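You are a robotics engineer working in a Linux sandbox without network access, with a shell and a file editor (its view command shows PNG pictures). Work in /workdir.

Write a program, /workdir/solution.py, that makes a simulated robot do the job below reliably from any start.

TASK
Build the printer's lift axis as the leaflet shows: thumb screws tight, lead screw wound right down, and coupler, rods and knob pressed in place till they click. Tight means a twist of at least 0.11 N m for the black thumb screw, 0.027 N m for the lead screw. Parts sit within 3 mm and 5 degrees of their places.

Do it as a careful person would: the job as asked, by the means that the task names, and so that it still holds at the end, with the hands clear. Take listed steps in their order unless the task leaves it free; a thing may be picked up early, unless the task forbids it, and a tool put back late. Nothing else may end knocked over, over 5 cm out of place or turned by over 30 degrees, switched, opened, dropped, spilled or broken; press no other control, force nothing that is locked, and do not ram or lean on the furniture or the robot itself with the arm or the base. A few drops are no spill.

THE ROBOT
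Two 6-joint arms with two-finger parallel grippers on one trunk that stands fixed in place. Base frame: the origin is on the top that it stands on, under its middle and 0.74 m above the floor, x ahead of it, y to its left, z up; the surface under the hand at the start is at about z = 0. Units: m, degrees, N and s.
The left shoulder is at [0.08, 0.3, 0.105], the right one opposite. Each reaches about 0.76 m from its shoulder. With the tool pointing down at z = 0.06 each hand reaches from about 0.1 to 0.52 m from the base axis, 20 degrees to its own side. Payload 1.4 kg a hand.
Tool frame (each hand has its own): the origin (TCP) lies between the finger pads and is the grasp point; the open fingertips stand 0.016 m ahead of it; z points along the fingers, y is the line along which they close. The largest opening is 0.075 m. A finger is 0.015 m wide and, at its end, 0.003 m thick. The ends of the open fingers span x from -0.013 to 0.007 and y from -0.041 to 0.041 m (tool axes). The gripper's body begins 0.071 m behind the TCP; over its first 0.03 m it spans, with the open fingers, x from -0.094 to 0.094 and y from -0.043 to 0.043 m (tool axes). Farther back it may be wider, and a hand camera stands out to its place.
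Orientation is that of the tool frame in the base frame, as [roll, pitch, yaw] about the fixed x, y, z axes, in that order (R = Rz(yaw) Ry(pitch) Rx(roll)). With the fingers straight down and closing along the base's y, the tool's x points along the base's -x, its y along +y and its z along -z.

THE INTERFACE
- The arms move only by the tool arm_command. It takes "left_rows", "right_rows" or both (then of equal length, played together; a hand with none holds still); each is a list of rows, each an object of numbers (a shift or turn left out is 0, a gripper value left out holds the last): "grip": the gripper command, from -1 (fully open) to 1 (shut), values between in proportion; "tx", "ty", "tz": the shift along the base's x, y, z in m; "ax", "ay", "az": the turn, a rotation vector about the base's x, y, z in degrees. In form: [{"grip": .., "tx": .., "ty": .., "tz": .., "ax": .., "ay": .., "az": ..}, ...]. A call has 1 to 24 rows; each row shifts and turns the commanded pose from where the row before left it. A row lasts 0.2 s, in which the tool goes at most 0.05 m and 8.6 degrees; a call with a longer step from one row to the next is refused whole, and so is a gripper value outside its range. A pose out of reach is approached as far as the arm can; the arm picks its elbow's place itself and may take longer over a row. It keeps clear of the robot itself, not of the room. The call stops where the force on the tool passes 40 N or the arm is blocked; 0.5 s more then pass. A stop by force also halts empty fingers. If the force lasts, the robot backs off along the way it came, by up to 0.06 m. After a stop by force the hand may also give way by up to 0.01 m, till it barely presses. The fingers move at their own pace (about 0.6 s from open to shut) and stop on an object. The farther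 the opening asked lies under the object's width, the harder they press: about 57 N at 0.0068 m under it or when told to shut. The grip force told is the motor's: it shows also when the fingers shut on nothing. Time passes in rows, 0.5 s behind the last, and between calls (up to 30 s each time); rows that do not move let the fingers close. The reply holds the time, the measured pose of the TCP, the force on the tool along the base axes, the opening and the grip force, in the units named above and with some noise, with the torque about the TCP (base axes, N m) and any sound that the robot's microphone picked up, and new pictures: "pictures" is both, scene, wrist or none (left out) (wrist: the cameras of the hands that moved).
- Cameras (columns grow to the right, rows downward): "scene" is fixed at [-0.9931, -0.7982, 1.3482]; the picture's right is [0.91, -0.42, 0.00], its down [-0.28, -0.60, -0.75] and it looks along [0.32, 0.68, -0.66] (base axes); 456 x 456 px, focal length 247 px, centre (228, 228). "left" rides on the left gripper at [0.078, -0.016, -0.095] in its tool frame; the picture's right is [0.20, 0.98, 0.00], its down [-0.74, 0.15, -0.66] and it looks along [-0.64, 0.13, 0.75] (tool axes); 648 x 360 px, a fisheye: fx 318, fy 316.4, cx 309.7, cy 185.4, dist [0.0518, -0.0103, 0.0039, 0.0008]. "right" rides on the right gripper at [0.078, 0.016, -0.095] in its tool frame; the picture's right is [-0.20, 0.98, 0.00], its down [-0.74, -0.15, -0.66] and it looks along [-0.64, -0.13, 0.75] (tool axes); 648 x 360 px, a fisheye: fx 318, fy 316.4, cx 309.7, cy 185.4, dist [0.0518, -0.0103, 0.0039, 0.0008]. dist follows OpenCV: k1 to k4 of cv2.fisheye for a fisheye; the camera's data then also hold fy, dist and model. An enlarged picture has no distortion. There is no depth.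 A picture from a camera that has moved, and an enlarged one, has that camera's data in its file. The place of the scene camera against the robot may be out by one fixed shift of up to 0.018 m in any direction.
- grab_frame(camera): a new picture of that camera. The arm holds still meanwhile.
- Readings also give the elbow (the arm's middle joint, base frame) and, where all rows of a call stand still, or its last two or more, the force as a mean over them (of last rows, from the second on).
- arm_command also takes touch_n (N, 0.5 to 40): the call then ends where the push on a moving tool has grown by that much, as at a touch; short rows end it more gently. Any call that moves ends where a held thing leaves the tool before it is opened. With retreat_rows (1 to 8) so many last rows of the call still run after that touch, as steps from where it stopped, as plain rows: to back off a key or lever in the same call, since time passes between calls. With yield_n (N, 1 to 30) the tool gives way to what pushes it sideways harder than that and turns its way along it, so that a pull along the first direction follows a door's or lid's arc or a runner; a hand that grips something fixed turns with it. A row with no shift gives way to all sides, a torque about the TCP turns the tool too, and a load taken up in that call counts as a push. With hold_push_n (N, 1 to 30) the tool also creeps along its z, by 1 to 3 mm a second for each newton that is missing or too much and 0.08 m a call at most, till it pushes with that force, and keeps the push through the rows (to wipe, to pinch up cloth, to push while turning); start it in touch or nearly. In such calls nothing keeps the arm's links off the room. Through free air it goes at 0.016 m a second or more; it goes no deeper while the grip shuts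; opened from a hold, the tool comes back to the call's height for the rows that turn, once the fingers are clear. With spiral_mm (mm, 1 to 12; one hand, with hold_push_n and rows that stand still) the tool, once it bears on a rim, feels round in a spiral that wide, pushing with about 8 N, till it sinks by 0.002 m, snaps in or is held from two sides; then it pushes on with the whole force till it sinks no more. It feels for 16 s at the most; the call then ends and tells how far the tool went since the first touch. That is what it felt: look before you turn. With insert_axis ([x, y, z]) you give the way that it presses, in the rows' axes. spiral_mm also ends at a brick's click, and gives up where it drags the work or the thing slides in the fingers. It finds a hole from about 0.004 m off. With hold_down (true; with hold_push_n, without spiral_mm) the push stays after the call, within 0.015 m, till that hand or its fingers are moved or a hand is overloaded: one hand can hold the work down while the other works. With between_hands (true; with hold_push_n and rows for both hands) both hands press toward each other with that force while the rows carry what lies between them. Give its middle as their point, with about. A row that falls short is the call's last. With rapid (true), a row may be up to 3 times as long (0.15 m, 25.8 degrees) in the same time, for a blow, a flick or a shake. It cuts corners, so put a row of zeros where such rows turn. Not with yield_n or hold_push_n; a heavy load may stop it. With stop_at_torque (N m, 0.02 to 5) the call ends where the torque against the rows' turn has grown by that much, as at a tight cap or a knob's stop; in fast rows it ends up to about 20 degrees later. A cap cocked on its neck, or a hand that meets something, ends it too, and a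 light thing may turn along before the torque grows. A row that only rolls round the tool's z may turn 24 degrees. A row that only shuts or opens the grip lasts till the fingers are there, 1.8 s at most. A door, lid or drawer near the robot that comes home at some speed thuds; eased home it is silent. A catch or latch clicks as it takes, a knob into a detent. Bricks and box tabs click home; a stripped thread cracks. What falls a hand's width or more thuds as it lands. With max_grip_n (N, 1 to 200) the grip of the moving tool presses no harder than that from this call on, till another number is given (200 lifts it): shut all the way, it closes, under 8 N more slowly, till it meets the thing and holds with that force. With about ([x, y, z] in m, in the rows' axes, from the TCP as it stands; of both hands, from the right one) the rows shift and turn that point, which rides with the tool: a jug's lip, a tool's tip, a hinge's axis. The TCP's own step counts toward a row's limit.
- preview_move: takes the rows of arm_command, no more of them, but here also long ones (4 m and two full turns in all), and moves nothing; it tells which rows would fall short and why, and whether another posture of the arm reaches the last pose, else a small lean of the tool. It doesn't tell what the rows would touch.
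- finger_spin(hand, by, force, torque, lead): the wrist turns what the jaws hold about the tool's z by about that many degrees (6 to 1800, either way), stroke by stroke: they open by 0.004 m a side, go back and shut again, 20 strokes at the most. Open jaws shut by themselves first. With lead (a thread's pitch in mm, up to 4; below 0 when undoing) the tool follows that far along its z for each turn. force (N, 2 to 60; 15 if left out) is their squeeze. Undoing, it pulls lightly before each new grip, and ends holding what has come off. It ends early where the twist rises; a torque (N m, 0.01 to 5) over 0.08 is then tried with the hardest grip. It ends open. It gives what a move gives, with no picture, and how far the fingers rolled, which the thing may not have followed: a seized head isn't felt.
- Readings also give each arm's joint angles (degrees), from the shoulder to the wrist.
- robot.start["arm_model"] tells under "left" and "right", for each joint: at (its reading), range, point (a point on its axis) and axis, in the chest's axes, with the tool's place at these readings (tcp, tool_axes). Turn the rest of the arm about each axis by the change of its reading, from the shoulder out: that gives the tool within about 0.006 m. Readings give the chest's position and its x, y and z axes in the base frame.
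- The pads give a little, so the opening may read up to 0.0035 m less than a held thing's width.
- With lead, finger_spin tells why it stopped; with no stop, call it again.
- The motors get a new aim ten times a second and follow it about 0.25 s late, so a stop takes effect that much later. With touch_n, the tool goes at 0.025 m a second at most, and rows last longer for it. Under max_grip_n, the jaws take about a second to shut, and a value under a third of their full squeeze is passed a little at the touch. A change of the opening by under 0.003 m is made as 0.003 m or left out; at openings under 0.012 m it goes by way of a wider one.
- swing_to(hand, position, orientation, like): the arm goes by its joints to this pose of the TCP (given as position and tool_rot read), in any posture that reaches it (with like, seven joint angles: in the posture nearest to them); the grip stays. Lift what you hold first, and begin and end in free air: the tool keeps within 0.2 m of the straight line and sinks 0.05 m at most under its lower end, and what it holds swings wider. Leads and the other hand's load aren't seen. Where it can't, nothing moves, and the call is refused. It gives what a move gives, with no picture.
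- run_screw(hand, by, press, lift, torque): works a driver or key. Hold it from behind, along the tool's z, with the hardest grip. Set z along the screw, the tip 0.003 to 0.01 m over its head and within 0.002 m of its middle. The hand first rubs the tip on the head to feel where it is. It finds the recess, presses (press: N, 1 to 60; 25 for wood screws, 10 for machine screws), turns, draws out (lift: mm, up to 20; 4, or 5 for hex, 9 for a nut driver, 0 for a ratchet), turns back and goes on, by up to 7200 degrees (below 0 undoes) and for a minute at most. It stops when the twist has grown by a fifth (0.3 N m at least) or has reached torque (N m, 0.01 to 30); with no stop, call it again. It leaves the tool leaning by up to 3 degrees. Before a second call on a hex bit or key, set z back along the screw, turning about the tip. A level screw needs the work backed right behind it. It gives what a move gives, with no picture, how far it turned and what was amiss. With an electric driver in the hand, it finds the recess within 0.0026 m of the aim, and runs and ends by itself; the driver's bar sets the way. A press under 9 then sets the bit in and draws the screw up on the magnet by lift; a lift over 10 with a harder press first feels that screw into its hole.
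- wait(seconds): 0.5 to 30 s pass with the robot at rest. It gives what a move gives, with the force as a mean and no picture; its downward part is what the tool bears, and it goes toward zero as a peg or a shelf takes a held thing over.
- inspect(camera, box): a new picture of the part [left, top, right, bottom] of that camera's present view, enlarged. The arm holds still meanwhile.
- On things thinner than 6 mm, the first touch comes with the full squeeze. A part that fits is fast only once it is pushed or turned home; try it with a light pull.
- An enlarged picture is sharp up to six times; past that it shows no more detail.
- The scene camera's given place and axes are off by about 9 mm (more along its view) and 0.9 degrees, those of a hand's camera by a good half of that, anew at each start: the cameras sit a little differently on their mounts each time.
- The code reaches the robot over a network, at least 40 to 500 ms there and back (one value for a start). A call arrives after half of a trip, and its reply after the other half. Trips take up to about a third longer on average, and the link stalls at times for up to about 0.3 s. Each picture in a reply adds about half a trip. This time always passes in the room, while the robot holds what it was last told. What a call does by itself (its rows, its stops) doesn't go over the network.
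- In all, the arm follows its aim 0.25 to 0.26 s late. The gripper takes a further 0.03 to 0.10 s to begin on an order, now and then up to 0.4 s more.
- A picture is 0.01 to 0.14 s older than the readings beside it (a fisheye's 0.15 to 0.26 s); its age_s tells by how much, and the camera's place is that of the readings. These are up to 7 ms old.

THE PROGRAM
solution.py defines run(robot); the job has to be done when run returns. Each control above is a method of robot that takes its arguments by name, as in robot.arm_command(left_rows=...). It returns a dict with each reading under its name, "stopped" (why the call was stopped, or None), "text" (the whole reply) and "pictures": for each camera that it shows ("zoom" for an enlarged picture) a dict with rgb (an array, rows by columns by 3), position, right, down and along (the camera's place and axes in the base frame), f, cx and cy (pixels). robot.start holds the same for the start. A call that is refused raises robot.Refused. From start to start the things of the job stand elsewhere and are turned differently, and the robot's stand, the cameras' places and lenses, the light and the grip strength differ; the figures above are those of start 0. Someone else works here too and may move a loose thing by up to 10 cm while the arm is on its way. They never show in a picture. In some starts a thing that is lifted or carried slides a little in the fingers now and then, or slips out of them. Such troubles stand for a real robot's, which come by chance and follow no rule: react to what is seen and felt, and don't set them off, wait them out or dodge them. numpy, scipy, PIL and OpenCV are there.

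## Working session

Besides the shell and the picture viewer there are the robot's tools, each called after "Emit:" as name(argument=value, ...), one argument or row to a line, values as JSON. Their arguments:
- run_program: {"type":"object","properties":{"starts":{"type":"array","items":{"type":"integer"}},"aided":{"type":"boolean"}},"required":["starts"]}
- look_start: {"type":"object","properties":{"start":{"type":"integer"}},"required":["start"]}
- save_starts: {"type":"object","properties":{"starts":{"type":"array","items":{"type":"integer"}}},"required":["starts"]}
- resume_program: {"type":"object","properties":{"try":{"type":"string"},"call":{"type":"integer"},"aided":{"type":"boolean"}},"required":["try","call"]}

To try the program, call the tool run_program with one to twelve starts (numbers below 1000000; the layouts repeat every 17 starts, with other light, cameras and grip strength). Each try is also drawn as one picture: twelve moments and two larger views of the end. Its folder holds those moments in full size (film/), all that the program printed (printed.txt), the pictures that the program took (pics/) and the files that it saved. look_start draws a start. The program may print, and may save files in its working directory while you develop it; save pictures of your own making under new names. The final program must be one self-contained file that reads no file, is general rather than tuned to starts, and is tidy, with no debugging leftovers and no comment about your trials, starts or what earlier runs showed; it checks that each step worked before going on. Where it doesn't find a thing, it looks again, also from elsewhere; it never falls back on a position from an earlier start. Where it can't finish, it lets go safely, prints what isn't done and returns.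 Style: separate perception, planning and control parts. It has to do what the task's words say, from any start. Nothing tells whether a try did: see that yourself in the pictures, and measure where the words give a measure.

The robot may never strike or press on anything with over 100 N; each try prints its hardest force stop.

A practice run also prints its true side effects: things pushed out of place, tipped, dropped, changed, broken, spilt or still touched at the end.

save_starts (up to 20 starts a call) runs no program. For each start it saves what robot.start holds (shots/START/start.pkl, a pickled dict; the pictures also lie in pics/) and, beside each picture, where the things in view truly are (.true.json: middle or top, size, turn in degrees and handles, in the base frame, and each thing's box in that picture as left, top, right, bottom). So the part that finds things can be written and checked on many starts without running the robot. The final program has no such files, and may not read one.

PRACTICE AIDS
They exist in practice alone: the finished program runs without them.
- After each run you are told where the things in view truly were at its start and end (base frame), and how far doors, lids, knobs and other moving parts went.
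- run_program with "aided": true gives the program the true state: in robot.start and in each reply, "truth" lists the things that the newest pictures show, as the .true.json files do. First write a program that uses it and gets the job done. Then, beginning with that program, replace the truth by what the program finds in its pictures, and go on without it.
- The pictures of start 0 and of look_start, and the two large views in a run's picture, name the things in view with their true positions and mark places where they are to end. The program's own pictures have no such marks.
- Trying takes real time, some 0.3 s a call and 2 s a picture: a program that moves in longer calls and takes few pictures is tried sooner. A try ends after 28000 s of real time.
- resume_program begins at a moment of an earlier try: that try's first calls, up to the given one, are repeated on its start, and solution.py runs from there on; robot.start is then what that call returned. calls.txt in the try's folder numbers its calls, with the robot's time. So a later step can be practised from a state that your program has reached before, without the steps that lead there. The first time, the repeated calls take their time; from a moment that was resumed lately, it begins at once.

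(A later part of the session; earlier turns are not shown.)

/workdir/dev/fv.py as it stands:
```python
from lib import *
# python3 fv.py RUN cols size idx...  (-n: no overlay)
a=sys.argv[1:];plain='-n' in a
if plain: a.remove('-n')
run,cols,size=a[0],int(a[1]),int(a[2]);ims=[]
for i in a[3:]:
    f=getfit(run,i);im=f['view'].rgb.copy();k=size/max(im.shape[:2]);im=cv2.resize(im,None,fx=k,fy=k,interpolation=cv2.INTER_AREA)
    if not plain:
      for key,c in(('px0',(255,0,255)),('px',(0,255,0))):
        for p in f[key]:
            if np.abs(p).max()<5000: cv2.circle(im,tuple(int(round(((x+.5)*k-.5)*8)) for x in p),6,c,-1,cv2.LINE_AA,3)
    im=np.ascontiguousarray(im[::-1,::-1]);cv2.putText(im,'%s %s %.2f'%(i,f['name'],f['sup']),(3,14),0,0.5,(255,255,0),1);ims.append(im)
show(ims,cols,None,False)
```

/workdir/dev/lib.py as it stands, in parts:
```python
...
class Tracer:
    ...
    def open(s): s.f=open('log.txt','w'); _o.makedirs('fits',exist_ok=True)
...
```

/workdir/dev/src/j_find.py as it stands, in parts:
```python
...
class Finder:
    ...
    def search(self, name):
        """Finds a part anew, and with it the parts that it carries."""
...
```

```bash
cd /workdir/dev && sed -n 60,270p src/d_edges*
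```

```text
def likeness(colour, tones, at_rim=False):
    """How well the tones suit a material, from 0 to 1; near its rim a shiny part mirrors the table."""
    red, blue = tones[..., 0], tones[..., 1]
    if colour == 'teal':
        return step(-0.42 - red, 0.12) * step(0.72 - blue, 0.1)
    if colour in ('orange', 'red'):
        return step(red - 0.36, 0.12)
    if colour == 'blue':
        return step(blue - (0.2 if at_rim else 0.62), 0.15)
    if colour == 'gold':
        return step(-0.25 - blue, 0.12) * step(0.4 - red, 0.1)
    if colour in ('dark', 'slate', 'white', 'alloy'):
        return step(red + 0.42, 0.1) * step(0.25 - red, 0.1) * step(blue + 0.2, 0.1) * step(0.7 - blue, 0.1)
    return np.ones(red.shape, np.float32)


VIVID = ('teal', 'orange', 'red', 'blue', 'gold')


class Outline:
    """Samples on a model's visible edges, with the material on either side of each and the side that is outside."""

    def __init__(self, points, tangents, before, after, outside, weight):
        self.points, self.tangents, self.outside, self.weight = points, tangents, outside, weight
        self.before, self.after = before, after

    def select(self, keep):
        return Outline(*(values[keep] for values in (self.points, self.tangents, self.before, self.after, self.outside, self.weight)))


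def trace(bodies, rays):
    """Distance, material and face normal that each ray from the camera meets first."""
    depth, normal = np.full(len(rays), np.inf), np.zeros((len(rays), 3))
    material = np.full(len(rays), '', dtype='U8')
    for solids, T in bodies:
        eye, local = inverse(T)[:3, 3], rays @ T[:3, :3]
        for solid in solids:
            t, face = solid.cast(eye, local)
            near = t < depth
            if near.any():
                depth[near], material[near] = t[near], solid.colour
                normal[near] = solid.normals[face[near]] @ T[:3, :3].T
                if solid.holes:
                    flat = np.flatnonzero(near & (face >= len(solid.normals) - 2))
                    material[flat[solid.in_hole(eye + t[flat, None] * local[flat], face[flat])]] = 'hole'
    return depth, material, normal


def visible_outline(solids, T, spacing, others=(), screens=()):
    """The edges of a part at T. Others are known bodies; nothing in front of screens counts."""
    eye = inverse(T)[:3, 3]
    points, tangents = [], []
    for solid in solids:
        p, t = solid.edges(eye, spacing)
        distance = np.linalg.norm(p - eye, axis=1)
        seen = np.ones(len(p), bool)
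        for other in solids:
            if other is not solid:
                seen &= other.cast(eye, unit(p - eye))[0] > distance - 0.9 * MM
        points.append(p[seen])
        tangents.append(t[seen])
    points, tangents = np.vstack(points), np.vstack(tangents)
    P = apply(T, points)
    distance = np.linalg.norm(P, axis=1)
    across = unit(np.cross(P, tangents @ T[:3, :3].T)) * 0.7 * MM
    seen = np.ones(len(P), bool)
    for side in (-1, 1):
        rays = unit(P + side * across)
        seen &= trace(others, rays)[0] > distance - 3 * MM
        seen &= trace(screens, unit(P + 2 * side * across))[0] > distance + 4 * MM
    d0, before, n0 = trace([(solids, T), *others], unit(P - across))
    d1, after, n1 = trace([(solids, T), *others], unit(P + across))
    drop = np.minimum(d1, 9) - np.minimum(d0, 9)
    crease = before == after
    seen &= ~(crease & (((n0 * n1).sum(1) > 0.8) | (before == '') | (before == 'hole')))
    weight = np.where(crease, 0.35, np.where((before == 'hole') | (after == 'hole'), 0.5, 1.0))
    mirrored = ((before == 'gold') & (after == 'orange')) | ((before == 'orange') & (after == 'gold'))
    weight[mirrored] = 0.15
    return Outline(points, tangents, before, after, np.sign(drop) * (np.abs(drop) > 0.004), weight).select(seen)


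def edge_scores(view, outline, pixels, normals, reach):
    """For each sample, how much each place along its normal looks like its edge."""
    pitch = max(1.0, reach / 24)
    offsets = np.arange(-int(reach / pitch) - 3, int(reach / pitch) + 4) * pitch
    lines = pixels[:, None] + offsets[:, None] * normals[:, None]
    along = normals[:, None, ::-1] * [-2.0, 2.0]
    rgb = (view.sample(lines) + view.sample(lines + along) + view.sample(lines - along)) / 3
    log = np.log(rgb + 25)
    slope = np.sqrt(((log[:, 4:-2] - log[:, 2:-4]) ** 2).mean(-1))
    tones = view.tones(rgb)
    before, after = tones[:, :-6], tones[:, 6:]
    gate = np.ones(slope.shape, np.float32)
    for own, other, inner, outer in ((outline.before, outline.after, before, after),
                                     (outline.after, outline.before, after, before)):
        for colour in set(own) - {'', 'hole'}:
            rows = own == colour
            gate[rows] *= 0.04 + 0.96 * likeness(colour, inner[rows], at_rim=True)
            rows = rows & (other != colour) & (other != 'hole')
            contrast = inner[rows] - outer[rows]
            if colour in VIVID:
                gate[rows] *= 1 - 0.9 * likeness(colour, outer[rows])
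            elif colour in ('dark', 'slate'):
                plain = ~np.isin(other[rows], (*VIVID, 'dark'))[:, None]
                gate[rows] *= np.where(plain, 0.03 + 0.97 * step(-0.1 - contrast[..., 2], 0.1), 1)
            elif colour in ('white', 'alloy'):
                bare = (other[rows] == '')[:, None]
                gate[rows] *= np.where(bare, 0.25 + 0.75 * step(contrast[..., 1] - 0.03, 0.04), 1)
    peak = np.zeros(slope.shape, bool)
    peak[:, 1:-1] = (slope[:, 1:-1] >= slope[:, :-2]) & (slope[:, 1:-1] > slope[:, 2:])
    bend = np.ones_like(slope)
    bend[:, 1:-1] = np.maximum(2 * slope[:, 1:-1] - slope[:, :-2] - slope[:, 2:], 1e-6)
    places = np.tile(offsets[3:-3], (len(slope), 1))
    places[:, 1:-1] += pitch * np.clip((slope[:, 2:] - slope[:, :-2]) / (2 * bend[:, 1:-1]), -0.5, 0.5)
    score = peak * gate * slope ** 2 / (slope ** 2 + 0.06 ** 2) * np.minimum(1, 0.5 + 2 * slope)
    return places, score * view.holds(lines[:, 3:-3], 1), pitch


def edge_motion(view, outline, T):
    """Pixels and normals of the samples, and how a twist of the part and a swelling of its outline move them along these."""
    P = apply(T, outline.points)
    pixels = view.project(P)
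    gradient = np.stack([(view.project(P + 1e-5 * e) - pixels) / 1e-5 for e in np.eye(3)], -1)
    across = unit(np.cross(P, outline.tangents @ T[:3, :3].T))
    direction = np.einsum('nij,nj->ni', gradient, outline.tangents @ T[:3, :3].T)
    normals = unit(direction[:, ::-1] * [-1, 1])
    normals *= np.sign(np.einsum('ni,nij,nj->n', normals, gradient, across))[:, None]
    g = np.einsum('ni,nij->nj', normals, gradient) @ T[:3, :3]
    usable = view.holds(pixels) & (P[:, 2] > 0.02) & (np.linalg.norm(direction, axis=1) * P[:, 2] > 0.15 * view.focal[0])
    return pixels, normals, np.c_[g, np.cross(outline.points, g), outline.outside * np.linalg.norm(g, axis=1)], usable


class Fit:
    """A part's pose in the camera, the information on its twist, and the share of edges found."""

    def __init__(self, pose, information, support, samples):
        self.pose, self.information, self.support, self.samples = pose, information, support, samples

    def merit(self):
        return self.support * self.samples / (self.samples + 15)


def fit_edges(view, outline_at, guess, covariance, roughness=0.2 * MM):
    """Moves a model from its guessed pose until its edges lie on those of the picture."""
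    T, rng, covariance = guess, np.random.default_rng(0), np.pad(covariance, (0, 1))
    covariance[6, 6] = (0.6 * roughness) ** 2
    prior = np.linalg.inv(covariance)
    failed = Fit(guess, np.zeros((6, 6)), 0.0, 0)
    reach = None
    for _ in range(6):
        outline = outline_at(T)
        pixels, normals, J, usable = edge_motion(view, outline, T)
        if usable.sum() < 12:
            return failed
        outline, pixels, normals, J = outline.select(usable), pixels[usable], normals[usable], J[usable]
        scale = view.focal[0] / norm(apply(T, outline.points.mean(0)))
        fine = max(0.6, roughness * scale)
        first = reach is None
        if first:
            reach = float(np.clip(2.5 * np.sqrt(((J @ covariance) * J).sum(1)).mean(), 5 * fine, 150))
        last = not first and reach <= 5 * fine
        places, score, pitch = edge_scores(view, outline, pixels, normals, reach)
        offset = np.r_[to_twist(inverse(guess) @ T), 0.0]
        blur = max(fine, reach / 10)
        starts = [np.zeros(7)]
        if first:
            starts += best_twists(places, score, pitch, outline.weight, J, covariance, blur, rng)
        results = [settle(places, score, outline.weight, J, prior, offset, d,
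                          (2 * blur, blur, blur, max(fine, blur / 2)), fine) for d in starts]
        d, _, information, support = max(results, key=lambda r: r[1])
        T = T @ from_twist(d)
        if last:
            break
        reach = max(5 * fine, reach / 3)
    information -= np.outer(information[6], information[6]) / (information[6, 6] + prior[6, 6])
    return Fit(T, information[:6, :6], support, len(J))


def best_twists(places, score, pitch, weight, J, covariance, blur, rng):
    """The most promising of many random twists."""
    width = 2 * int(1.2 * blur / pitch) + 1
    field = cv2.blur(cv2.dilate(score.astype(np.float32), np.ones((1, width))), (width, 1))
    field[:, [0, -1]] = 0
    rows = np.arange(len(J))[::max(1, len(J) // 150)]
    draws = rng.standard_normal((3000, 7))
    twists = draws @ np.linalg.cholesky(covariance).T
    columns = np.clip(np.rint(twists @ J[rows].T / pitch).astype(int) + score.shape[1] // 2, 0, score.shape[1] - 1)
    merit = field[rows, columns] @ weight[rows] / weight[rows].sum() - 0.002 * (draws ** 2).sum(1)
    return list(twists[np.argsort(-merit)[:8]])


def settle(places, score, weight, J, prior, offset, d, widths, fine):
    """Alternates between choosing an edge for each sample and solving for the twist."""
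    rows = np.arange(len(J))
    share = min(1.0, 14 / weight.sum())
    for width in (*widths, widths[-1]):
        pull = score * np.exp(-0.5 * ((places - (J @ d)[:, None]) / width) ** 2)
        best = pull.argmax(1)
        strength = pull[rows, best]
        w = weight * strength / (strength + 0.15) * share / (0.6 * fine) ** 2
        information = J.T @ (J * w[:, None])
        d = np.linalg.solve(information + prior, J.T @ (w * places[rows, best]) - prior @ offset)
    merit = strength @ weight / weight.sum() - 0.002 * (d + offset) @ prior @ (d + offset)
    hit = (score * (np.abs(places - (J @ d)[:, None]) < 2 * fine)).max(1) > 0.12
    return d, merit, information, float(hit @ weight / weight.sum())
```

```bash
cd /workdir/dev && W=170 ./lg 044_start2 'STEP fit the coupler' | awk '/STEP fit the rod 1/{exit} {print}' | awk 'NR<32 || NR>50' | head -90
```

```text
[590 1062] STEP fit the coupler cpu 44 rss 489 foot [0.227, -0.159] -140 | screw 1 [0, 0, 0]/0 | screw 2 [0, 0, 0]/0
[590 1062] move name=coupler hand=left cost=7.2702 tilt=55.0 pinch=[0.0016 0.     0.0161] relay=False
[599 1073] gripped name=coupler w=0.0179 miss=[ 1.  -0.5  1.8]
[607 1089] fit#147 left motor sup 0.32 n 26 surprise 1.2 BAD [-0.   0.4 -0.   0.   0.   0.2]
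[608 1089] fit#148 right motor sup 0.44 n 120 surprise 1.3 BAD [-0.  -0.2  0.2  0.1  0.1  0.2]
[620 1102] enter name=coupler attempt=0 miss=0.7986 past=1.1037 F=[2.2 0.3 0.9]
[625 1104] fit#154 right motor sup 0.40 n 103 surprise 1.8 BAD [ 0.  -0.2  0.2  0.1  0.1  0.2]
[635 1115] enter name=coupler attempt=1 miss=0.5726 past=1.8342 F=[0.1 0.1 0.7]
[642 1124] enter name=coupler attempt=2 miss=0.3547 past=1.4626 F=[-1.   0.1  0.3]
[651 1135] enter name=coupler attempt=3 miss=0.6 past=1.0722 F=[ 0.3 -0.4  1.1]
[658 1143] enter name=coupler attempt=4 miss=0.4176 past=0.781 F=[ 0.6 -0.3  0.4]
[665 1152] enter name=coupler attempt=5 miss=0.2586 past=1.4483 F=[-0.4 -0.7  0.2]
[671 1159] enter name=coupler attempt=6 miss=0.2218 past=0.7537 F=[-0.7 -0.1  0.1]
[681 1171] enter name=coupler attempt=7 miss=0.4846 past=2.2772 F=[0.  0.  1.4]
[686 1177] enter name=coupler attempt=8 miss=0.2338 past=0.7507 F=[ 1.7 -1.  -0.1]
[692 1184] enter name=coupler attempt=9 miss=0.2527 past=1.81 F=[ 0.1 -0.7  0.9]
[693 1186] MISHAP Setback the coupler does not go in ['fit', 'put', 'lower', 'enter']
[715 1208] enter name=coupler attempt=0 miss=0.0923 past=1.602 F=[-0.1  0.1  1.2]
[719 1209] fit#165 left motor sup 0.36 n 25 surprise 0.9 BAD [-0.1  0.2 -0.1  0.1 -0.1  0.2]
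[728 1218] enter name=coupler attempt=1 miss=0.3051 past=1.8942 F=[0.5 1.3 2.4]
[738 1230] enter name=coupler attempt=2 miss=0.7044 past=1.156 F=[ 0.2  0.2 -0.3]
[744 1238] enter name=coupler attempt=3 miss=0.3467 past=1.6684 F=[0.7 0.7 1.3]
[753 1248] enter name=coupler attempt=4 miss=0.6256 past=0.8991 F=[0.1 0.4 1.3]
[760 1256] enter name=coupler attempt=5 miss=0.1366 past=1.2596 F=[-0.1 -0.2  0.6]
[766 1263] enter name=coupler attempt=6 miss=0.1852 past=1.6444 F=[ 1.5 -0.4  1.7]
[774 1274] enter name=coupler attempt=7 miss=0.6255 past=2.148 F=[ 1.4 -0.6  0.6]
[780 1282] enter name=coupler attempt=8 miss=0.4958 past=0.9075 F=[-0.1  0.3  0.1]
[785 1288] enter name=coupler attempt=9 miss=0.4888 past=2.4788 F=[ 0.7 -1.3  0.2]
[786 1290] MISHAP Setback the coupler does not go in ['fit', 'put', 'lower', 'enter']
[794 1296] fit#171 left motor sup 0.40 n 26 surprise 1.6 BAD [-0.1  0.4 -0.1  0.  -0.1  0.2]
[805 1308] enter name=coupler attempt=0 miss=0.7582 past=1.5164 F=[0.8 0.7 1.5]
[923 1474] SETTLE [[-2.4, 0.9, 1.8], [-1.4, -0.9, -1.1], [0.9, -0.3, 1.9], [-1.6, 0.7, -1.2], [-0.7, 0.3, 0.6], [-0.1, -0.6, -1.0], [0.8, -0.4, 1.5], [0.6, -0.2, 0.8]] dq
[924 1475] enter name=coupler attempt=0 miss=0.6106 past=2.0484 F=[-1.3 -4.5  5.2]
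[932 1482] enter name=coupler attempt=1 miss=0.2677 past=0.1954 F=[-0.2 -1.4  3.1]
[939 1490] SETTLE [[0.2, 0.1, 3.1], [0.8, -0.3, -0.4], [-0.2, 0.6, -0.7], [0.5, -1.0, 0.2], [0.7, -0.5, 0.1], [-0.1, -0.5, -1.1]] dq [-0.16  0.44 -0.02  0.13 -0.02 -0.23]
[940 1492] enter name=coupler attempt=2 miss=0.4848 past=1.0787 F=[-1.6 -8.3  7.6]
[951 1503] SETTLE [[-0.7, 1.2, 1.3], [-0.4, 0.7, 1.3], [0.2, 0.7, 0.1], [1.0, -0.3, 0.2], [-1.6, 0.4, -1.5], [2.4, -0.5, 1.0], [-2.0, 0.6, 1.1], [-0.9, -1.5, -2.7], [0.7,
[952 1505] enter name=coupler attempt=3 miss=0.3883 past=0.3594 F=[-0.4 -0.6  1.6]
[959 1513] enter name=coupler attempt=4 miss=0.2413 past=5.8421 F=[1.1 1.4 0.6]
[961 1516] lowered name=coupler height=0.8663 floor=2.0 F=[-1.1 -3.3  2.9]
[962 1518] press push=4.0 height=1.8564 F=[-0.5  1.2  3.3] lat=[0.3 0.9]
[963 1520] press push=7.0 height=2.1856 F=[1.  1.5 5.9] lat=[0.4 0.6]
[964 1522] press push=10.0 height=3.045 F=[0.7 3.8 5.5] lat=[-0.1  1.7]
[965 1524] press push=13.0 height=3.5649 F=[ 1.2  5.4 10.8] lat=[-0.2  2.1]
[966 1526] press push=16.0 height=4.3634 F=[1.8 4.2 9.8] lat=[-0.2  2.4]
[967 1528] press push=19.0 height=4.137 F=[ 1.2  7.5 13.2] lat=[-0.4  2.9]
[968 1528]   reply arm_command {} None ['heard: snap']
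[968 1530] press push=22.0 height=3.5602 F=[ 3.5  9.1 11.6] lat=[-0.9  3.3]
[972 1536] check name=coupler seen=True off=[-0.9373  0.3847 -0.0749] angle=0.8691
```

```bash
cd /workdir/dev && W=170 ./lg 044_start4 'STEP fit the strap' | awk '/STEP tighten screw 2/{exit} {print}' | head -90
```

```text
[151 290] STEP fit the strap cpu 31 rss 496 foot [0.255, 0.019] -4 | motor [0, 0, 0]/0
[151 290] move name=strap hand=left cost=0.9607 tilt=0.0 pinch=[0.     0.     0.0086] relay=False
[160 305] gripped name=strap w=0.0329 miss=[-0.6 -0.2 -0.4]
[161 307] MISHAP BadGrasp the strap cannot reach its place in this grasp ['fit', 'put', '__init__']
[173 329] lowered name=strap height=3.4598 floor=5.0 F=[ 1.3  0.2 -0.3]
[175 332] move name=strap hand=left cost=0.9626 tilt=0.0 pinch=[0.     0.     0.0086] relay=False
[182 341] gripped name=strap w=0.0329 miss=[-0.1 -0.4 -0.7]
[183 342] MISHAP BadGrasp the strap cannot reach its place in this grasp ['fit', 'put', '__init__']
[196 365] lowered name=strap height=4.9258 floor=5.0 F=[0.2 0.4 0.5]
[198 368] move name=strap hand=left cost=0.9629 tilt=0.0 pinch=[0.     0.     0.0086] relay=False
[207 380] gripped name=strap w=0.0329 miss=[ 0.1 -1.1 -0.2]
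[208 381] MISHAP BadGrasp the strap cannot reach its place in this grasp ['fit', 'put', '__init__']
[218 399] lowered name=strap height=5.6244 floor=5.0 F=[ 0.9 -0.5  0.9]
[220 402] move name=strap hand=left cost=0.9629 tilt=0.0 pinch=[0.     0.     0.0086] relay=False
[228 411] gripped name=strap w=0.0329 miss=[ 0.   0.1 -0.7]
[229 413] MISHAP BadGrasp the strap cannot reach its place in this grasp ['fit', 'put', '__init__']
[240 432] lowered name=strap height=5.0884 floor=5.0 F=[0.7 0.4 0.4]
[242 435] move name=strap hand=left cost=0.9654 tilt=0.0 pinch=[0.     0.     0.0086] relay=False
[249 444] gripped name=strap w=0.0329 miss=[-0.3  0.1  0.9]
[268 469] enter name=strap attempt=0 miss=0.4229 past=5.365 F=[ 0.2 -0.5 -0.1]
[272 475] enter name=strap attempt=0 miss=0.1605 past=1.857 F=[ 1.1 -1.3  4. ]
[274 478] lowered name=strap height=0.2111 floor=0.0 F=[ 1.3 -1.7  5.8]
[278 482] check name=strap seen=True off=[-0.5065 -0.4755  0.2757] angle=0.1316
[278 482] STEP fit the screw 1 cpu 34 rss 496 foot [0.255, 0.019] -4 | motor [0, 0, 0]/0 | strap [0, 0, 0]/0
[278 482] move name=screw 1 hand=right cost=7.5039 tilt=105.0 pinch=[-0.0019  0.      0.0265] relay=[0.187, 0.117, 0.002]
[290 507] gripped name=screw 1 w=0.0154 miss=[-0.4  0.  -0.2]
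[303 535] lowered name=screw 1 height=-0.4942 floor=0.0 F=[1.3 0.5 1.3]
[305 538] move name=screw 1 hand=left cost=4.2503 tilt=44.0 pinch=[-0.0014  0.      0.0284] relay=False
[310 549] fit#74 left screw 1 sup 1.00 n 142 surprise 7.2 BAD [ -1.1  -1.3  -3.8 -14.5   0.    4.1]
[311 549] hunt name=screw 1 merit=0.9045 change=[ -1.1  -1.5  -3.8 -15.1   0.    4.2]
[317 558] gripped name=screw 1 w=0.0157 miss=[-1.   0.3 -0.5]
[333 587] enter name=screw 1 attempt=0 miss=0.5218 past=5.3176 F=[0.4 0.3 1.4]
[335 590] lowered name=screw 1 height=5.18 floor=5.3 F=[-0.1  1.1  3.1]
[339 593] check name=screw 1 seen=True off=[ 0.0558 -0.2475  5.4657] angle=0.4142
[339 593] STEP fit the screw 2 cpu 43 rss 496 foot [0.255, 0.019] -4 | strap [0, 0, 0]/0 | screw 1 [0, 0, 5]/0
[339 593] move name=screw 2 hand=right cost=7.2242 tilt=80.0 pinch=[0.0034 0.     0.0276] relay=[0.325, -0.319, 0.002]
[348 615] gripped name=screw 2 w=0.0154 miss=[ 0.5  0.6 -0.1]
[361 641] lowered name=screw 2 height=-0.0398 floor=0.0 F=[1.1 0.4 4.1]
[363 644] move name=screw 2 hand=right cost=4.2319 tilt=44.0 pinch=[-0.0014  0.      0.0284] relay=False
[374 662] gripped name=screw 2 w=0.0157 miss=[-0.4  0.3  0.3]
[390 689] enter name=screw 2 attempt=0 miss=0.2944 past=6.6198 F=[-0.7 -0.1  0.8]
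[392 692] lowered name=screw 2 height=5.4937 floor=5.3 F=[-0.7 -1.2  3.8]
[396 695] check name=screw 2 seen=True off=[-0.2788 -0.2839  5.2649] angle=0.233
[396 695] STEP run screw 1 in cpu 50 rss 496 foot [0.255, 0.019] -4 | screw 1 [0, 0, 5]/0 | screw 2 [0, 0, 5]/0
[410 716]   reply arm_command {'stop_at_torque': 0.15} stopped in row 6 (left hand): the torque grew by the amount asked; the commanded pose is now the measured one []
[410 718] stroke name=screw 1 height=5.0921 turned=23.1531 twist=-0.03 F=[1.8 0.3 0.4] miss=[-0.4 -0.7 -0.7]
[416 725] check name=screw 1 seen=True off=[ 0.0789 -0.0877  5.1431] angle=0.2463
[416 725] MISHAP Setback the screw 1 has stopped short of the strap ['tighten']
[435 763] stroke name=screw 1 height=4.9037 turned=229.4854 twist=0.01 F=[ 1.2  2.  -0.5] miss=[-2.7  2.7 -2.1]
[444 788] stroke name=screw 1 height=4.3942 turned=229.2388 twist=0.06 F=[1.4 2.3 1.9] miss=[-2.7  2.9  0.4]
[457 817] stroke name=screw 1 height=3.6378 turned=229.39 twist=0.05 F=[1.  0.9 0.9] miss=[-2.5  2.7  0.7]
[467 845] stroke name=screw 1 height=3.1281 turned=229.3397 twist=0.01 F=[ 0.7  2.  -0.1] miss=[-2.7  3.7  0.5]
[477 871] stroke name=screw 1 height=2.6185 turned=229.3426 twist=0.05 F=[1.1 1.7 1. ] miss=[-2.8  2.7 -0.9]
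[490 900] stroke name=screw 1 height=2.1439 turned=229.5958 twist=0.02 F=[1.7 1.7 1.3] miss=[-2.5  2.6  0.7]
[498 924] stroke name=screw 1 height=1.6345 turned=229.2497 twist=0.05 F=[1.  1.4 0.7] miss=[-2.3  2.8  0.3]
[508 952] stroke name=screw 1 height=1.1247 turned=229.4271 twist=0.04 F=[2.3 2.  0.1] miss=[-2.6  2.5 -0.2]
[521 979] stroke name=screw 1 height=0.609 turned=229.3045 twist=0.0 F=[1.2 0.6 2.3] miss=[-2.5  2.5  1.5]
[531 1007] stroke name=screw 1 height=0.1007 turned=228.7114 twist=0.07 F=[1.9 2.1 0.1] miss=[-2.6  2.5 -0.2]
[538 1020]   reply arm_command {'stop_at_torque': 0.15} stopped in row 4 (right hand): the torque grew by the amount asked; the commanded pose is now the measured one []
[538 1022] stroke name=screw 1 height=0.0696 turned=14.0286 twist=-0.02 F=[0.  0.1 0.7] miss=[0.9 0.6 1.5]
[544 1028] check name=screw 1 seen=True off=[-0.118   0.09    0.4748] angle=0.1452
```

```bash
cd /workdir/dev && W=170 ./lg 044_start2 'STEP fit the coupler' | awk '/^\[8[5-9]|^\[9[01]/' ; grep -E "fit#1(4[3-9]|5[0-9]) " ../runs/044_start2/log.txt | cut -c1-120; python3 fv.py 044_start2 4 400 147 148 149 150 153 154 155 156
```

```text
[853 1360] SETTLE [[-0.3, 0.8, 1.9], [-0.7, 1.2, 1.4], [0.5, -0.4, 0.5], [0.8, -0.5, 0.3], [-1.2, -0.6, -1.8], [-0.7, -0.4, 0.7], [0.4, -1.1, -0.1], [-0.5, 0.6, 0.7]] dq 
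[854 1362] enter name=coupler attempt=6 miss=0.7648 past=0.8723 F=[ 1.9 -0.4  0.2]
[858 1368] enter name=coupler attempt=7 miss=0.31 past=0.6891 F=[-1.7  1.1  0.6]
[861 1373] enter name=coupler attempt=8 miss=0.2096 past=0.6096 F=[ 1.9 -0.6  0.8]
[866 1379] enter name=coupler attempt=9 miss=0.3092 past=0.7576 F=[-0.6  0.  -0.4]
[867 1381] MISHAP Setback the coupler does not go in ['fit', 'put', 'lower', 'enter']
[878 1400] lowered name=coupler height=0.3516 floor=0.0 F=[0.1 0.8 1.1]
[880 1402] move name=coupler hand=left cost=6.3528 tilt=44.0 pinch=[0.0014 0.     0.0164] relay=False
[886 1406]   reply arm_command {} stopped in row 4 (left hand): the force on the tool passed its limit at 40 N (the readings are from after the stop); the commanded pose 
[886 1408] MISHAP Setback the left arm stopped: stopped in row 4 (left hand): the force on the tool passed its limit at 40 N (the readings are from after the stop); the c
[888 1410] move name=coupler hand=right cost=7.148 tilt=60.0 pinch=[-0.0017  0.      0.016 ] relay=False
[904 1434] gripped name=coupler w=0.0179 miss=[ 0.2  0.2 -0.5]
[593 1067] fit#143 left coupler sup 0.95 n 160 surprise 1.2  [ 0.5 -0.7 -1.1 -0.1 -0.1 -0. ]
[595 1069] fit#144 left coupler sup 0.98 n 160 surprise 1.2  [-0.1  0.4  0.9 -0.3 -0.1  0. ]
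[605 1089] fit#145 right foot sup 0.76 n 195 surprise 1.2  [ 0.8 -0.8  0.4 -0.  -0.1  0. ]
[606 1089] fit#146 left foot sup 0.97 n 108 surprise 2.4  [-1.6  0.5 -0.5  0.2  0.  -0.3]
[607 1089] fit#147 left motor sup 0.32 n 26 surprise 1.2 BAD [-0.   0.4 -0.   0.   0.   0.2]
[608 1089] fit#148 right motor sup 0.44 n 120 surprise 1.3 BAD [-0.  -0.2  0.2  0.1  0.1  0.2]
[609 1089] fit#149 left coupler sup 0.88 n 92 surprise 1.3  [ 0.4  0.1 -1.3 -0.1 -1.2 -0. ]
[610 1089] fit#150 right coupler sup 0.93 n 119 surprise 1.3  [ 0.2 -0.1  0.9 -0.1 -0.2 -0. ]
[622 1104] fit#151 right foot sup 0.71 n 198 surprise 0.4  [0.1 0.2 0.1 0.  0.  0.1]
[623 1104] fit#152 left foot sup 0.92 n 121 surprise 1.6  [-0.2 -0.4  0.2 -0.   0.  -0.1]
[624 1104] fit#153 left motor sup 0.65 n 25 surprise 1.0  [ 0.   0.   0.  -0.2 -0.   0.2]
[625 1104] fit#154 right motor sup 0.40 n 103 surprise 1.8 BAD [ 0.  -0.2  0.2  0.1  0.1  0.2]
[626 1104] fit#155 left coupler sup 0.86 n 93 surprise 0.8  [-0.2  0.1 -0.5  0.   0.1 -0. ]
[627 1104] fit#156 right coupler sup 0.85 n 117 surprise 1.0  [ 0.2 -0.   0.6 -0.  -0.2 -0. ]
[699 1193] fit#157 right foot sup 0.97 n 304 surprise 1.4  [-0.1 -1.2  0.3 -0.1 -0.   0. ]
[700 1193] fit#158 left foot sup 0.97 n 106 surprise 2.1  [-0.7  1.1 -0.5  0.2 -0.  -0.1]
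[701 1193] fit#159 left motor sup 0.49 n 26 surprise 1.4  [ 0.1  0.4 -0.1  0.1 -0.   0.2]
```

View /tmp/a.png

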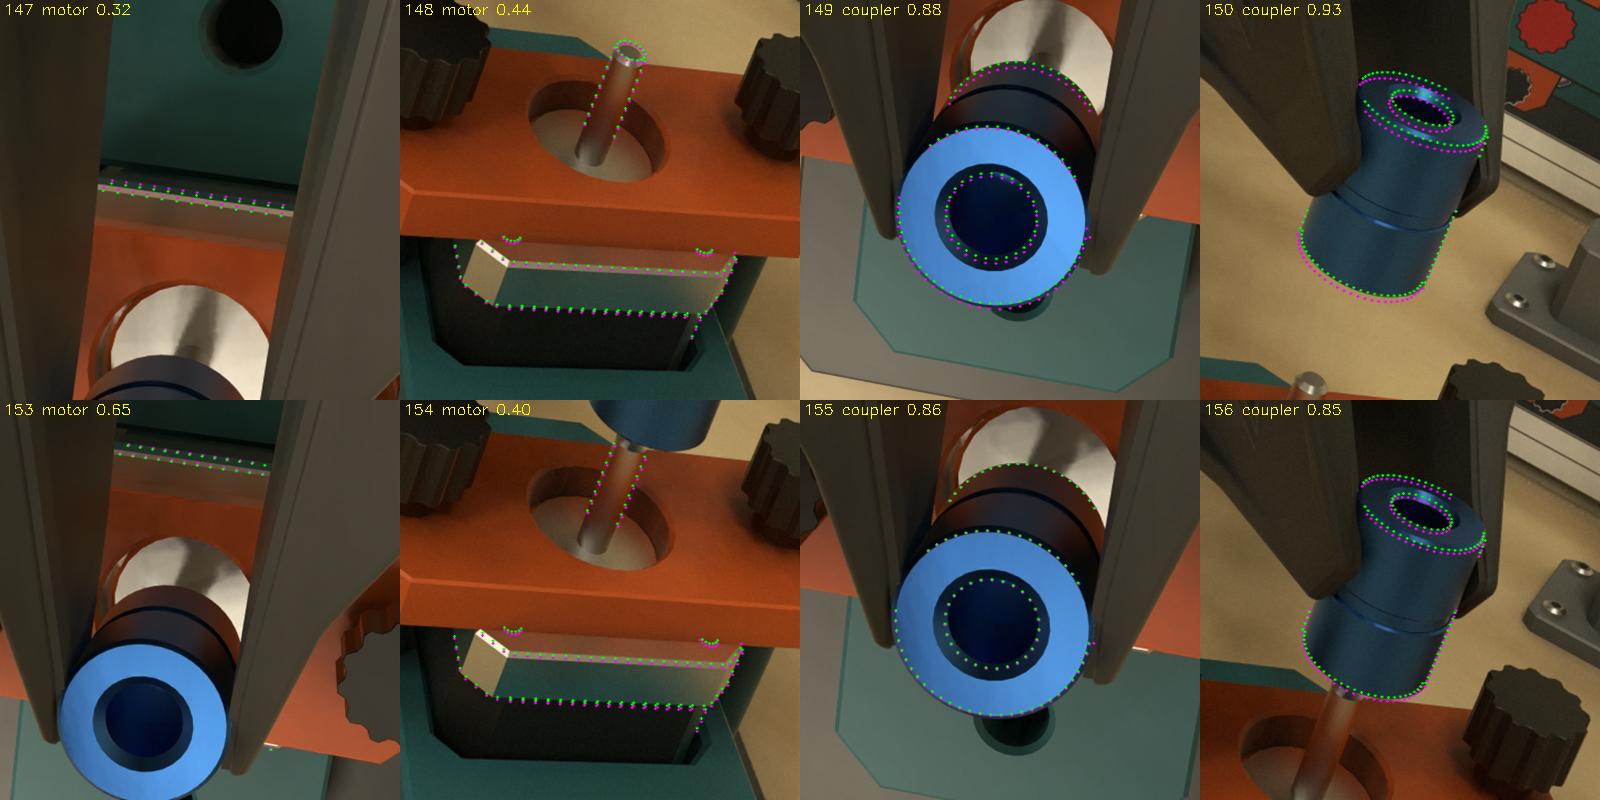

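```bash
cd /workdir/dev && cat > stats.py <<'E'
import re,sys,glob,collections
D=collections.defaultdict(list)
for pat in sys.argv[1:]:
  for f in sorted(glob.glob('/workdir/runs/%s*/log.txt'%pat)):
    cur={}
    for l in open(f):
        m=re.search(r'enter name=(.*) attempt=(\d+) miss=\S+ past=(\S+)',l)
        if m:
            k=re.sub(r' \d$','',m[1])
            if m[2]=='0': D[k].append([])
            D[k][-1].append(float(m[3]))
for k,v in D.items(): print(k,[len(u) for u in v],'failed pasts',[round(p,1) for u in v for p in u[:-1]][:25])
E
python3 stats.py 036 042 044; grep -E "fit#.*(rod|lead screw)" ../runs/044_start{2,4,5,10}/log.txt | awk -F'sup ' '{print substr($2,1,4)}' | sort | tr '\n' ' '
```

```text
motor [2, 1, 1, 1, 1, 1, 1, 1, 2, 1, 1] failed pasts [2.1, 1.7]
strap [1, 1, 1, 1, 1, 1, 1, 1, 1, 1, 1, 1, 1, 1, 1, 1, 1, 1, 1, 1, 1, 1] failed pasts []
screw [1, 1, 1, 1, 10, 10, 10, 1, 1, 1, 1, 1, 4, 1, 1, 1, 1, 1, 3, 1, 1, 1, 6] failed pasts [0.8, 2.3, 1.7, 1.1, 1.8, 1.4, -0.2, 0.2, 2.2, -0.1, 1.6, 1.2, -0.2, 0.9, 1.1, -0.2, 1.1, 0.5, 1.1, 0.9, -0.3, 1.1, 1.4, 1.4, -0.4]
coupler [2, 1, 1, 1, 2, 1, 10, 10, 10, 5, 1, 1] failed pasts [1.9, 1.2, 1.1, 1.8, 1.5, 1.1, 0.8, 1.4, 0.8, 2.3, 0.8, 1.6, 1.9, 1.2, 1.7, 0.9, 1.3, 1.6, 2.1, 0.9, 1.5, 2.2, 0.7, 0.9, 0.5]
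rod [1, 1, 1, 1, 1, 1, 1, 1, 1, 1, 1, 1, 1, 6, 1, 1, 1] failed pasts [0.2, 0.1, 0.4, 0.8, -0.1]
sleeve [1, 1, 1, 1, 1, 1, 1, 1, 1, 1, 1, 1, 1, 1, 1, 1, 1, 1, 1, 1, 2, 2, 6, 1, 1, 9, 1, 1, 2, 1, 1, 1, 1, 1] failed pasts [2.0, 0.8, 0.8, -0.0, 1.5, -0.2, -0.2, -0.8, -1.7, -1.7, -1.1, -0.6, -1.6, -1.5, -1.9, 2.4]
carriage [1, 1, 1, 1, 1, 1, 1] failed pasts []
bushing [1, 1, 1, 1, 1, 10, 1, 10, 1, 10, 1, 10, 1, 10, 5, 10, 1, 10, 1, 10, 1, 10, 2, 10, 1, 10, 1, 10, 1, 5, 1, 1, 1, 10, 2, 1, 1, 1, 1, 1, 1] failed pasts [0.9, -0.2, 0.0, -0.0, -0.2, 0.1, -0.0, 0.8, 0.9, -0.6, -0.7, -0.9, -0.9, -0.8, -0.9, -1.1, -1.0, -1.1, -1.0, -0.8, -0.6, -1.1, -0.8, -0.8, -0.7]
lead screw [1, 6, 1, 1, 1, 1] failed pasts [0.1, 0.4, 0.1, 0.2, 0.1]
top block [1, 1, 1, 2, 1, 2, 1, 1, 1, 1, 1, 1] failed pasts [2.1, 2.3]
knob [1, 1, 1, 2, 1, 1] failed pasts [1.6]
0.40 0.41 0.43 0.44 0.55 0.55 0.60 0.61 0.63 0.64 0.65 0.66 0.67 0.69 0.69 0.70 0.71 0.71 0.72 0.72 0.72 0.72 0.73 0.74 0.75 0.75 0.75 0.75 0.75 0.76 0.76 0.77 0.77 0.77 0.78 0.78 0.78 0.78 0.79 0.79 0.79 0.79 0.79 0.80 0.80 0.80 0.81 0.81 0.81 0.82 0.82 0.83 0.83 0.83 0.83 0.84 0.84 0.84 0.84 0.84 0.85 0.85 0.85 0.85 0.85 0.85 0.85 0.85 0.85 0.85 0.85 0.86 0.86 0.86 0.86 0.87 0.87 0.87 0.87 0.87 0.88 0.88 0.88 0.88 0.88 0.88 0.88 0.88 0.88 0.88 0.88 0.89 0.89 0.89 0.89 0.89 0.89 0.89 0.90 0.90 0.90 0.90 0.90 0.90 0.90 0.90 0.90 0.90 0.90 0.90 0.91 0.91 0.91 0.91 0.91 0.91 0.91 0.91 0.91 0.91 0.91 0.91 0.92 0.92 0.92 0.92 0.92 0.92 0.92 0.92 0.93 0.93 0.93 0.93 0.93 0.93 0.93 0.93 0.93 0.93 0.93 0.93 0.94 0.94 0.94 0.94 0.94 0.94 0.94 0.94 0.95 0.95 0.95 0.95 0.95 0.95 0.96 0.96 0.96 0.96 0.96 0.96 0.96 0.96 0.96 0.96 0.97 0.97 0.97 0.97 0.97 0.97 0.97 0.97 0.97 0.98 0.98 0.98 0.98 0.98 0.98 0.98 0.99 1.00 1.00 1.00 1.00 1.00 1.00 1.00 
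```

```bash
cd /workdir/dev && W=170 ./lg 044_start10 'STEP fit the screw 2' | awk '/STEP run screw 1/{exit} {print}' | grep -v hunt | head -60; grep -E "fit#.*screw 2" ../runs/044_start10/log.txt | cut -c1-110 | head -40
```

```text
[241 442] STEP fit the screw 2 cpu 46 rss 492 foot [0.245, -0.085] -101 | strap [0, 0, 0]/0 | screw 1 [0, 0, 5]/0
[241 442] move name=screw 2 hand=right cost=8.9378 tilt=90.0 pinch=[-0.002  0.     0.016] relay=[0.269, 0.064, 0.008]
[245 450] fit#71 right screw 2 sup 0.28 n 128 surprise 2.1 BAD [ 0.5  2.8  0.8  0.2 -0.2  0.1]
[248 453] fit#73 right screw 2 sup 0.61 n 107 surprise 0.3 BAD [-0.1 -0.1 -0.1 -0.2  0.1 -0. ]
[251 456] fit#75 right screw 2 sup 0.63 n 92 surprise 0.7 BAD [ 0.1 -0.7  0.2 -0.1 -0.2  0. ]
[255 467] gripped name=screw 2 w=0.0346 miss=[1.1 0.3 1.4]
[257 470] MISHAP Missing the screw 2 is not where it was ['fit', 'fetch', 'take', 'grasp', 'close_on']
[262 479] fit#77 right screw 2 sup 0.56 n 118 surprise 0.7 BAD [-0.1  0.9  0.3  0.2 -0.1 -0. ]
[263 479] move name=screw 2 hand=right cost=7.0516 tilt=90.0 pinch=[-0.002  0.     0.027] relay=[0.232, 0.027, 0.002]
[278 506] SETTLE [[0.7, -0.9, 4.2], [0.7, -1.1, 4.0], [0.9, -0.5, 3.7], [0.7, -0.8, 3.7], [0.6, -0.4, 3.3], [0.4, -0.5, 3.2], [0.7, -0.3, 3.4], [0.5, -0.6, 3.2], [0.6, -0
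[279 507] gripped name=screw 2 w=0.0137 miss=[-1.4  2.3  6.7]
[283 517] fit#79 right screw 2 sup 0.38 n 146 surprise 1.3 BAD [-0.5 -0.4 -0.6 -0.1  0.8 -0. ]
[284 517] fit#81 right screw 2 sup 0.47 n 120 surprise 1.7 BAD [-2.  -0.1 -1.5  0.2  6.7 -0.1]
[294 531] lowered name=screw 2 height=0.5319 floor=0.0 F=[0.2 0.5 4.8]
[296 535] move name=screw 2 hand=left cost=4.3 tilt=44.0 pinch=[-0.0014  0.      0.0284] relay=False
[301 546] fit#83 left screw 2 sup 0.52 n 144 surprise 1.7 BAD [ 0.1  4.6 -0.1  0.   0.   0. ]
[302 546] fit#84 left screw 2 sup 0.52 n 144 surprise 0.6 BAD [ 0.  -1.3 -0.1 -1.9  0.   0.5]
[302 546] fit#85 left screw 2 sup 0.52 n 144 surprise 0.3 BAD [ 0.1  0.2 -0.  -0.5  0.   0.2]
[302 546] fit#86 left screw 2 sup 0.53 n 144 surprise 0.5 BAD [ 0.1 -1.  -0.  -1.5  0.   0.4]
[303 546] fit#87 left screw 2 sup 0.55 n 144 surprise 0.2 BAD [ 0.   0.  -0.1  0.3  0.  -0.1]
[303 546] fit#88 left screw 2 sup 0.53 n 144 surprise 0.5 BAD [ 0.1 -1.1  0.1 -3.1  0.   0.9]
[303 546] fit#89 left screw 2 sup 0.56 n 144 surprise 0.2 BAD [ 0.  -0.2 -0.1 -0.5  0.   0.1]
[303 546] MISHAP Missing the screw 2 is not where it was ['fit', 'fetch', 'take', 'grasp']
[307 553] fit#90 left screw 2 sup 0.42 n 148 surprise 1.3 BAD [ 0.1  2.2  0.1 -1.7 -0.   0.5]
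[308 553] fit#91 left screw 2 sup 0.47 n 148 surprise 1.2 BAD [ 0.  -2.3 -0.  -4.6 -0.   1.3]
[308 553] fit#92 left screw 2 sup 0.46 n 157 surprise 0.7 BAD [ 0.1  3.   0.2  0.9 -0.  -0.2]
[308 553] fit#93 left screw 2 sup 0.46 n 158 surprise 0.6 BAD [ 0.1  2.8  0.2  1.1 -0.  -0.3]
[309 553] fit#94 left screw 2 sup 0.47 n 157 surprise 0.4 BAD [ 0.1  3.3  0.2  1.9 -0.  -0.5]
[309 553] fit#95 left screw 2 sup 0.50 n 153 surprise 0.9 BAD [ 0.1 -3.1 -0.  -6.4 -0.   1.8]
[309 553] fit#96 left screw 2 sup 0.49 n 158 surprise 0.6 BAD [ 0.2  4.1  0.3  3.5 -0.  -1. ]
[312 561] fit#97 left screw 2 sup 0.53 n 187 surprise 0.9 BAD [-0.5  1.5 -2.1  1.3  0.  -0.4]
[313 561] fit#98 left screw 2 sup 0.54 n 188 surprise 0.4 BAD [-0.1  1.  -0.6  1.6 -0.  -0.4]
[313 561] fit#99 left screw 2 sup 0.53 n 188 surprise 0.7 BAD [-0.   1.  -0.2  2.7  0.  -0.7]
[313 561] fit#100 left screw 2 sup 0.56 n 188 surprise 0.5 BAD [ 0.1  0.8  0.   1.7  0.  -0.5]
[314 561] fit#101 left screw 2 sup 0.60 n 185 surprise 0.2 BAD [ 0.   0.5 -0.   1.3  0.  -0.3]
[314 561] fit#102 left screw 2 sup 0.55 n 188 surprise 0.4 BAD [ 0.1  1.   0.1  2.6 -0.  -0.7]
[314 561] fit#103 left screw 2 sup 0.60 n 184 surprise 0.5 BAD [ 0.1  1.6  0.2  3.7 -0.  -1. ]
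[323 582] identify name=screw 2 merits=[(0.9, 90, -45), (0.9, 90, -45), (0.8, 75, -53), (0.8, 75, -55)]
[323 582] move name=screw 2 hand=right cost=7.2556 tilt=44.0 pinch=[0.0024 0.     0.0295] relay=False
[337 607] gripped name=screw 2 w=0.0156 miss=[-0.3  0.6  0.4]
[352 630] enter name=screw 2 attempt=0 miss=0.1879 past=5.5645 F=[ 0.2 -0.4  0.7]
[354 634] lowered name=screw 2 height=4.5544 floor=5.3 F=[ 3.8 -0.7  0.4]
[358 636] check name=screw 2 seen=True off=[-0.2841 -0.2491  4.7461] angle=0.5408
[124 246] fit#40 right screw 2 sup 0.20 n 102 surprise 2.0 BAD [-0.4 -0.2  1.   0.8 -1.   0. ]
[131 259] fit#42 right screw 2 sup 0.77 n 35 surprise 1.3  [ 0.1 -4.3  0.1 -7.8 -0.8 -0. ]
[245 450] fit#71 right screw 2 sup 0.28 n 128 surprise 2.1 BAD [ 0.5  2.8  0.8  0.2 -0.2  0.1]
[246 450] fit#72 right screw 2 sup 0.69 n 134 surprise 1.1  [ 0.1  1.7 -0.2  3.5 -0.3  0. ]
[248 453] fit#73 right screw 2 sup 0.61 n 107 surprise 0.3 BAD [-0.1 -0.1 -0.1 -0.2  0.1 -0. ]
[249 453] fit#74 right screw 2 sup 0.67 n 122 surprise 0.6  [-0.2 -0.4 -0.1 -0.9  0.5  0. ]
[251 456] fit#75 right screw 2 sup 0.63 n 92 surprise 0.7 BAD [ 0.1 -0.7  0.2 -0.1 -0.2  0. ]
[252 456] fit#76 right screw 2 sup 0.69 n 103 surprise 1.2  [ 0.1  2.   0.2  4.  -0.1 -0.1]
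[262 479] fit#77 right screw 2 sup 0.56 n 118 surprise 0.7 BAD [-0.1  0.9  0.3  0.2 -0.1 -0. ]
[263 479] fit#78 right screw 2 sup 0.86 n 79 surprise 0.2  [-0.1 -0.3 -0.  -0.6  0.   0. ]
[283 517] fit#79 right screw 2 sup 0.38 n 146 surprise 1.3 BAD [-0.5 -0.4 -0.6 -0.1  0.8 -0. ]
[284 517] fit#80 right screw 2 sup 0.51 n 160 surprise 1.4  [ 2.9  0.1  0.4  0.  -6.   0. ]
[284 517] fit#81 right screw 2 sup 0.47 n 120 surprise 1.7 BAD [-2.  -0.1 -1.5  0.2  6.7 -0.1]
[284 517] fit#82 right screw 2 sup 0.51 n 161 surprise 1.4  [ 2.4 -0.2  0.2 -0.1 -5.9 -0. ]
[301 546] fit#83 left screw 2 sup 0.52 n 144 surprise 1.7 BAD [ 0.1  4.6 -0.1  0.   0.   0. ]
[302 546] fit#84 left screw 2 sup 0.52 n 144 surprise 0.6 BAD [ 0.  -1.3 -0.1 -1.9  0.   0.5]
[302 546] fit#85 left screw 2 sup 0.52 n 144 surprise 0.3 BAD [ 0.1  0.2 -0.  -0.5  0.   0.2]
[302 546] fit#86 left screw 2 sup 0.53 n 144 surprise 0.5 BAD [ 0.1 -1.  -0.  -1.5  0.   0.4]
[303 546] fit#87 left screw 2 sup 0.55 n 144 surprise 0.2 BAD [ 0.   0.  -0.1  0.3  0.  -0.1]
[303 546] fit#88 left screw 2 sup 0.53 n 144 surprise 0.5 BAD [ 0.1 -1.1  0.1 -3.1  0.   0.9]
[303 546] fit#89 left screw 2 sup 0.56 n 144 surprise 0.2 BAD [ 0.  -0.2 -0.1 -0.5  0.   0.1]
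[307 553] fit#90 left screw 2 sup 0.42 n 148 surprise 1.3 BAD [ 0.1  2.2  0.1 -1.7 -0.   0.5]
[308 553] fit#91 left screw 2 sup 0.47 n 148 surprise 1.2 BAD [ 0.  -2.3 -0.  -4.6 -0.   1.3]
[308 553] fit#92 left screw 2 sup 0.46 n 157 surprise 0.7 BAD [ 0.1  3.   0.2  0.9 -0.  -0.2]
[308 553] fit#93 left screw 2 sup 0.46 n 158 surprise 0.6 BAD [ 0.1  2.8  0.2  1.1 -0.  -0.3]
[309 553] fit#94 left screw 2 sup 0.47 n 157 surprise 0.4 BAD [ 0.1  3.3  0.2  1.9 -0.  -0.5]
[309 553] fit#95 left screw 2 sup 0.50 n 153 surprise 0.9 BAD [ 0.1 -3.1 -0.  -6.4 -0.   1.8]
[309 553] fit#96 left screw 2 sup 0.49 n 158 surprise 0.6 BAD [ 0.2  4.1  0.3  3.5 -0.  -1. ]
[312 561] fit#97 left screw 2 sup 0.53 n 187 surprise 0.9 BAD [-0.5  1.5 -2.1  1.3  0.  -0.4]
[313 561] fit#98 left screw 2 sup 0.54 n 188 surprise 0.4 BAD [-0.1  1.  -0.6  1.6 -0.  -0.4]
[313 561] fit#99 left screw 2 sup 0.53 n 188 surprise 0.7 BAD [-0.   1.  -0.2  2.7  0.  -0.7]
[313 561] fit#100 left screw 2 sup 0.56 n 188 surprise 0.5 BAD [ 0.1  0.8  0.   1.7  0.  -0.5]
[314 561] fit#101 left screw 2 sup 0.60 n 185 surprise 0.2 BAD [ 0.   0.5 -0.   1.3  0.  -0.3]
[314 561] fit#102 left screw 2 sup 0.55 n 188 surprise 0.4 BAD [ 0.1  1.   0.1  2.6 -0.  -0.7]
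[314 561] fit#103 left screw 2 sup 0.60 n 184 surprise 0.5 BAD [ 0.1  1.6  0.2  3.7 -0.  -1. ]
[323 582] fit#104 left screw 2 sup 0.99 n 142 surprise 0.7  [-0.3 -1.5  1.2  0.1  0.7 -0. ]
[328 596] fit#105 right screw 2 sup 1.00 n 94 surprise 0.4  [-0.1  0.3  0.3  0.1  0.3 -0. ]
[330 598] fit#106 right screw 2 sup 1.00 n 93 surprise 0.3  [ 0.  -0.1  0.3 -0.3  0.1  0. ]
[347 622] fit#111 right screw 2 sup 0.93 n 53 surprise 1.0  [ 0.6 -0.3 -0.2 -0.  -0.3  0. ]
[348 622] fit#112 left screw 2 sup 0.65 n 37 surprise 0.7  [ 0.4  0.1  0.4  0.  -0.4 -0. ]
```

```bash
cd /workdir/dev && grep -E "identify name=screw 2|COMPARE" ../runs/044_start10/log.txt | cut -c1-700; python3 fv.py 044_start10 4 400 40 42 71 72 76 78 80 83
```

```text
[131 259] identify name=screw 2 merits=[(0.53, 90, 15), (0.49, 90, 146), (0.49, 90, 132), (0.48, 75, 146)]
[131 259] COMPARE foot [-1, -2, 1] 0/0 | carriage [-1, -2, 0] 0/0 | strap [1, -2, 0] 0/0 | motor [0, -1, 0] 0/0 | knob [0, -1, 0] 0/0 | coupler [0, -2, 0] 88/90 | bushing 1 [0, -2, 0] 0/0 | bushing 2 [-1, -2, 0] 0/0 | sleeve 1 [0, -3, 0] 0/0 | sleeve 2 [-1, -1, 0] 0/0 | top block [-3, -2, 1] 0/0 | rod 1 [-1, -2, 0] 0/0 | rod 2 [-1, -1, 0] 0/0 | lead screw [-3, -1, -1] 1/0 | screw 1 [-1, 0, -1] 89/90 | screw 2 [-10, -15, -1] 89/90 ABSENT []
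[323 582] identify name=screw 2 merits=[(0.9, 90, -45), (0.9, 90, -45), (0.8, 75, -53), (0.8, 75, -55)]
```

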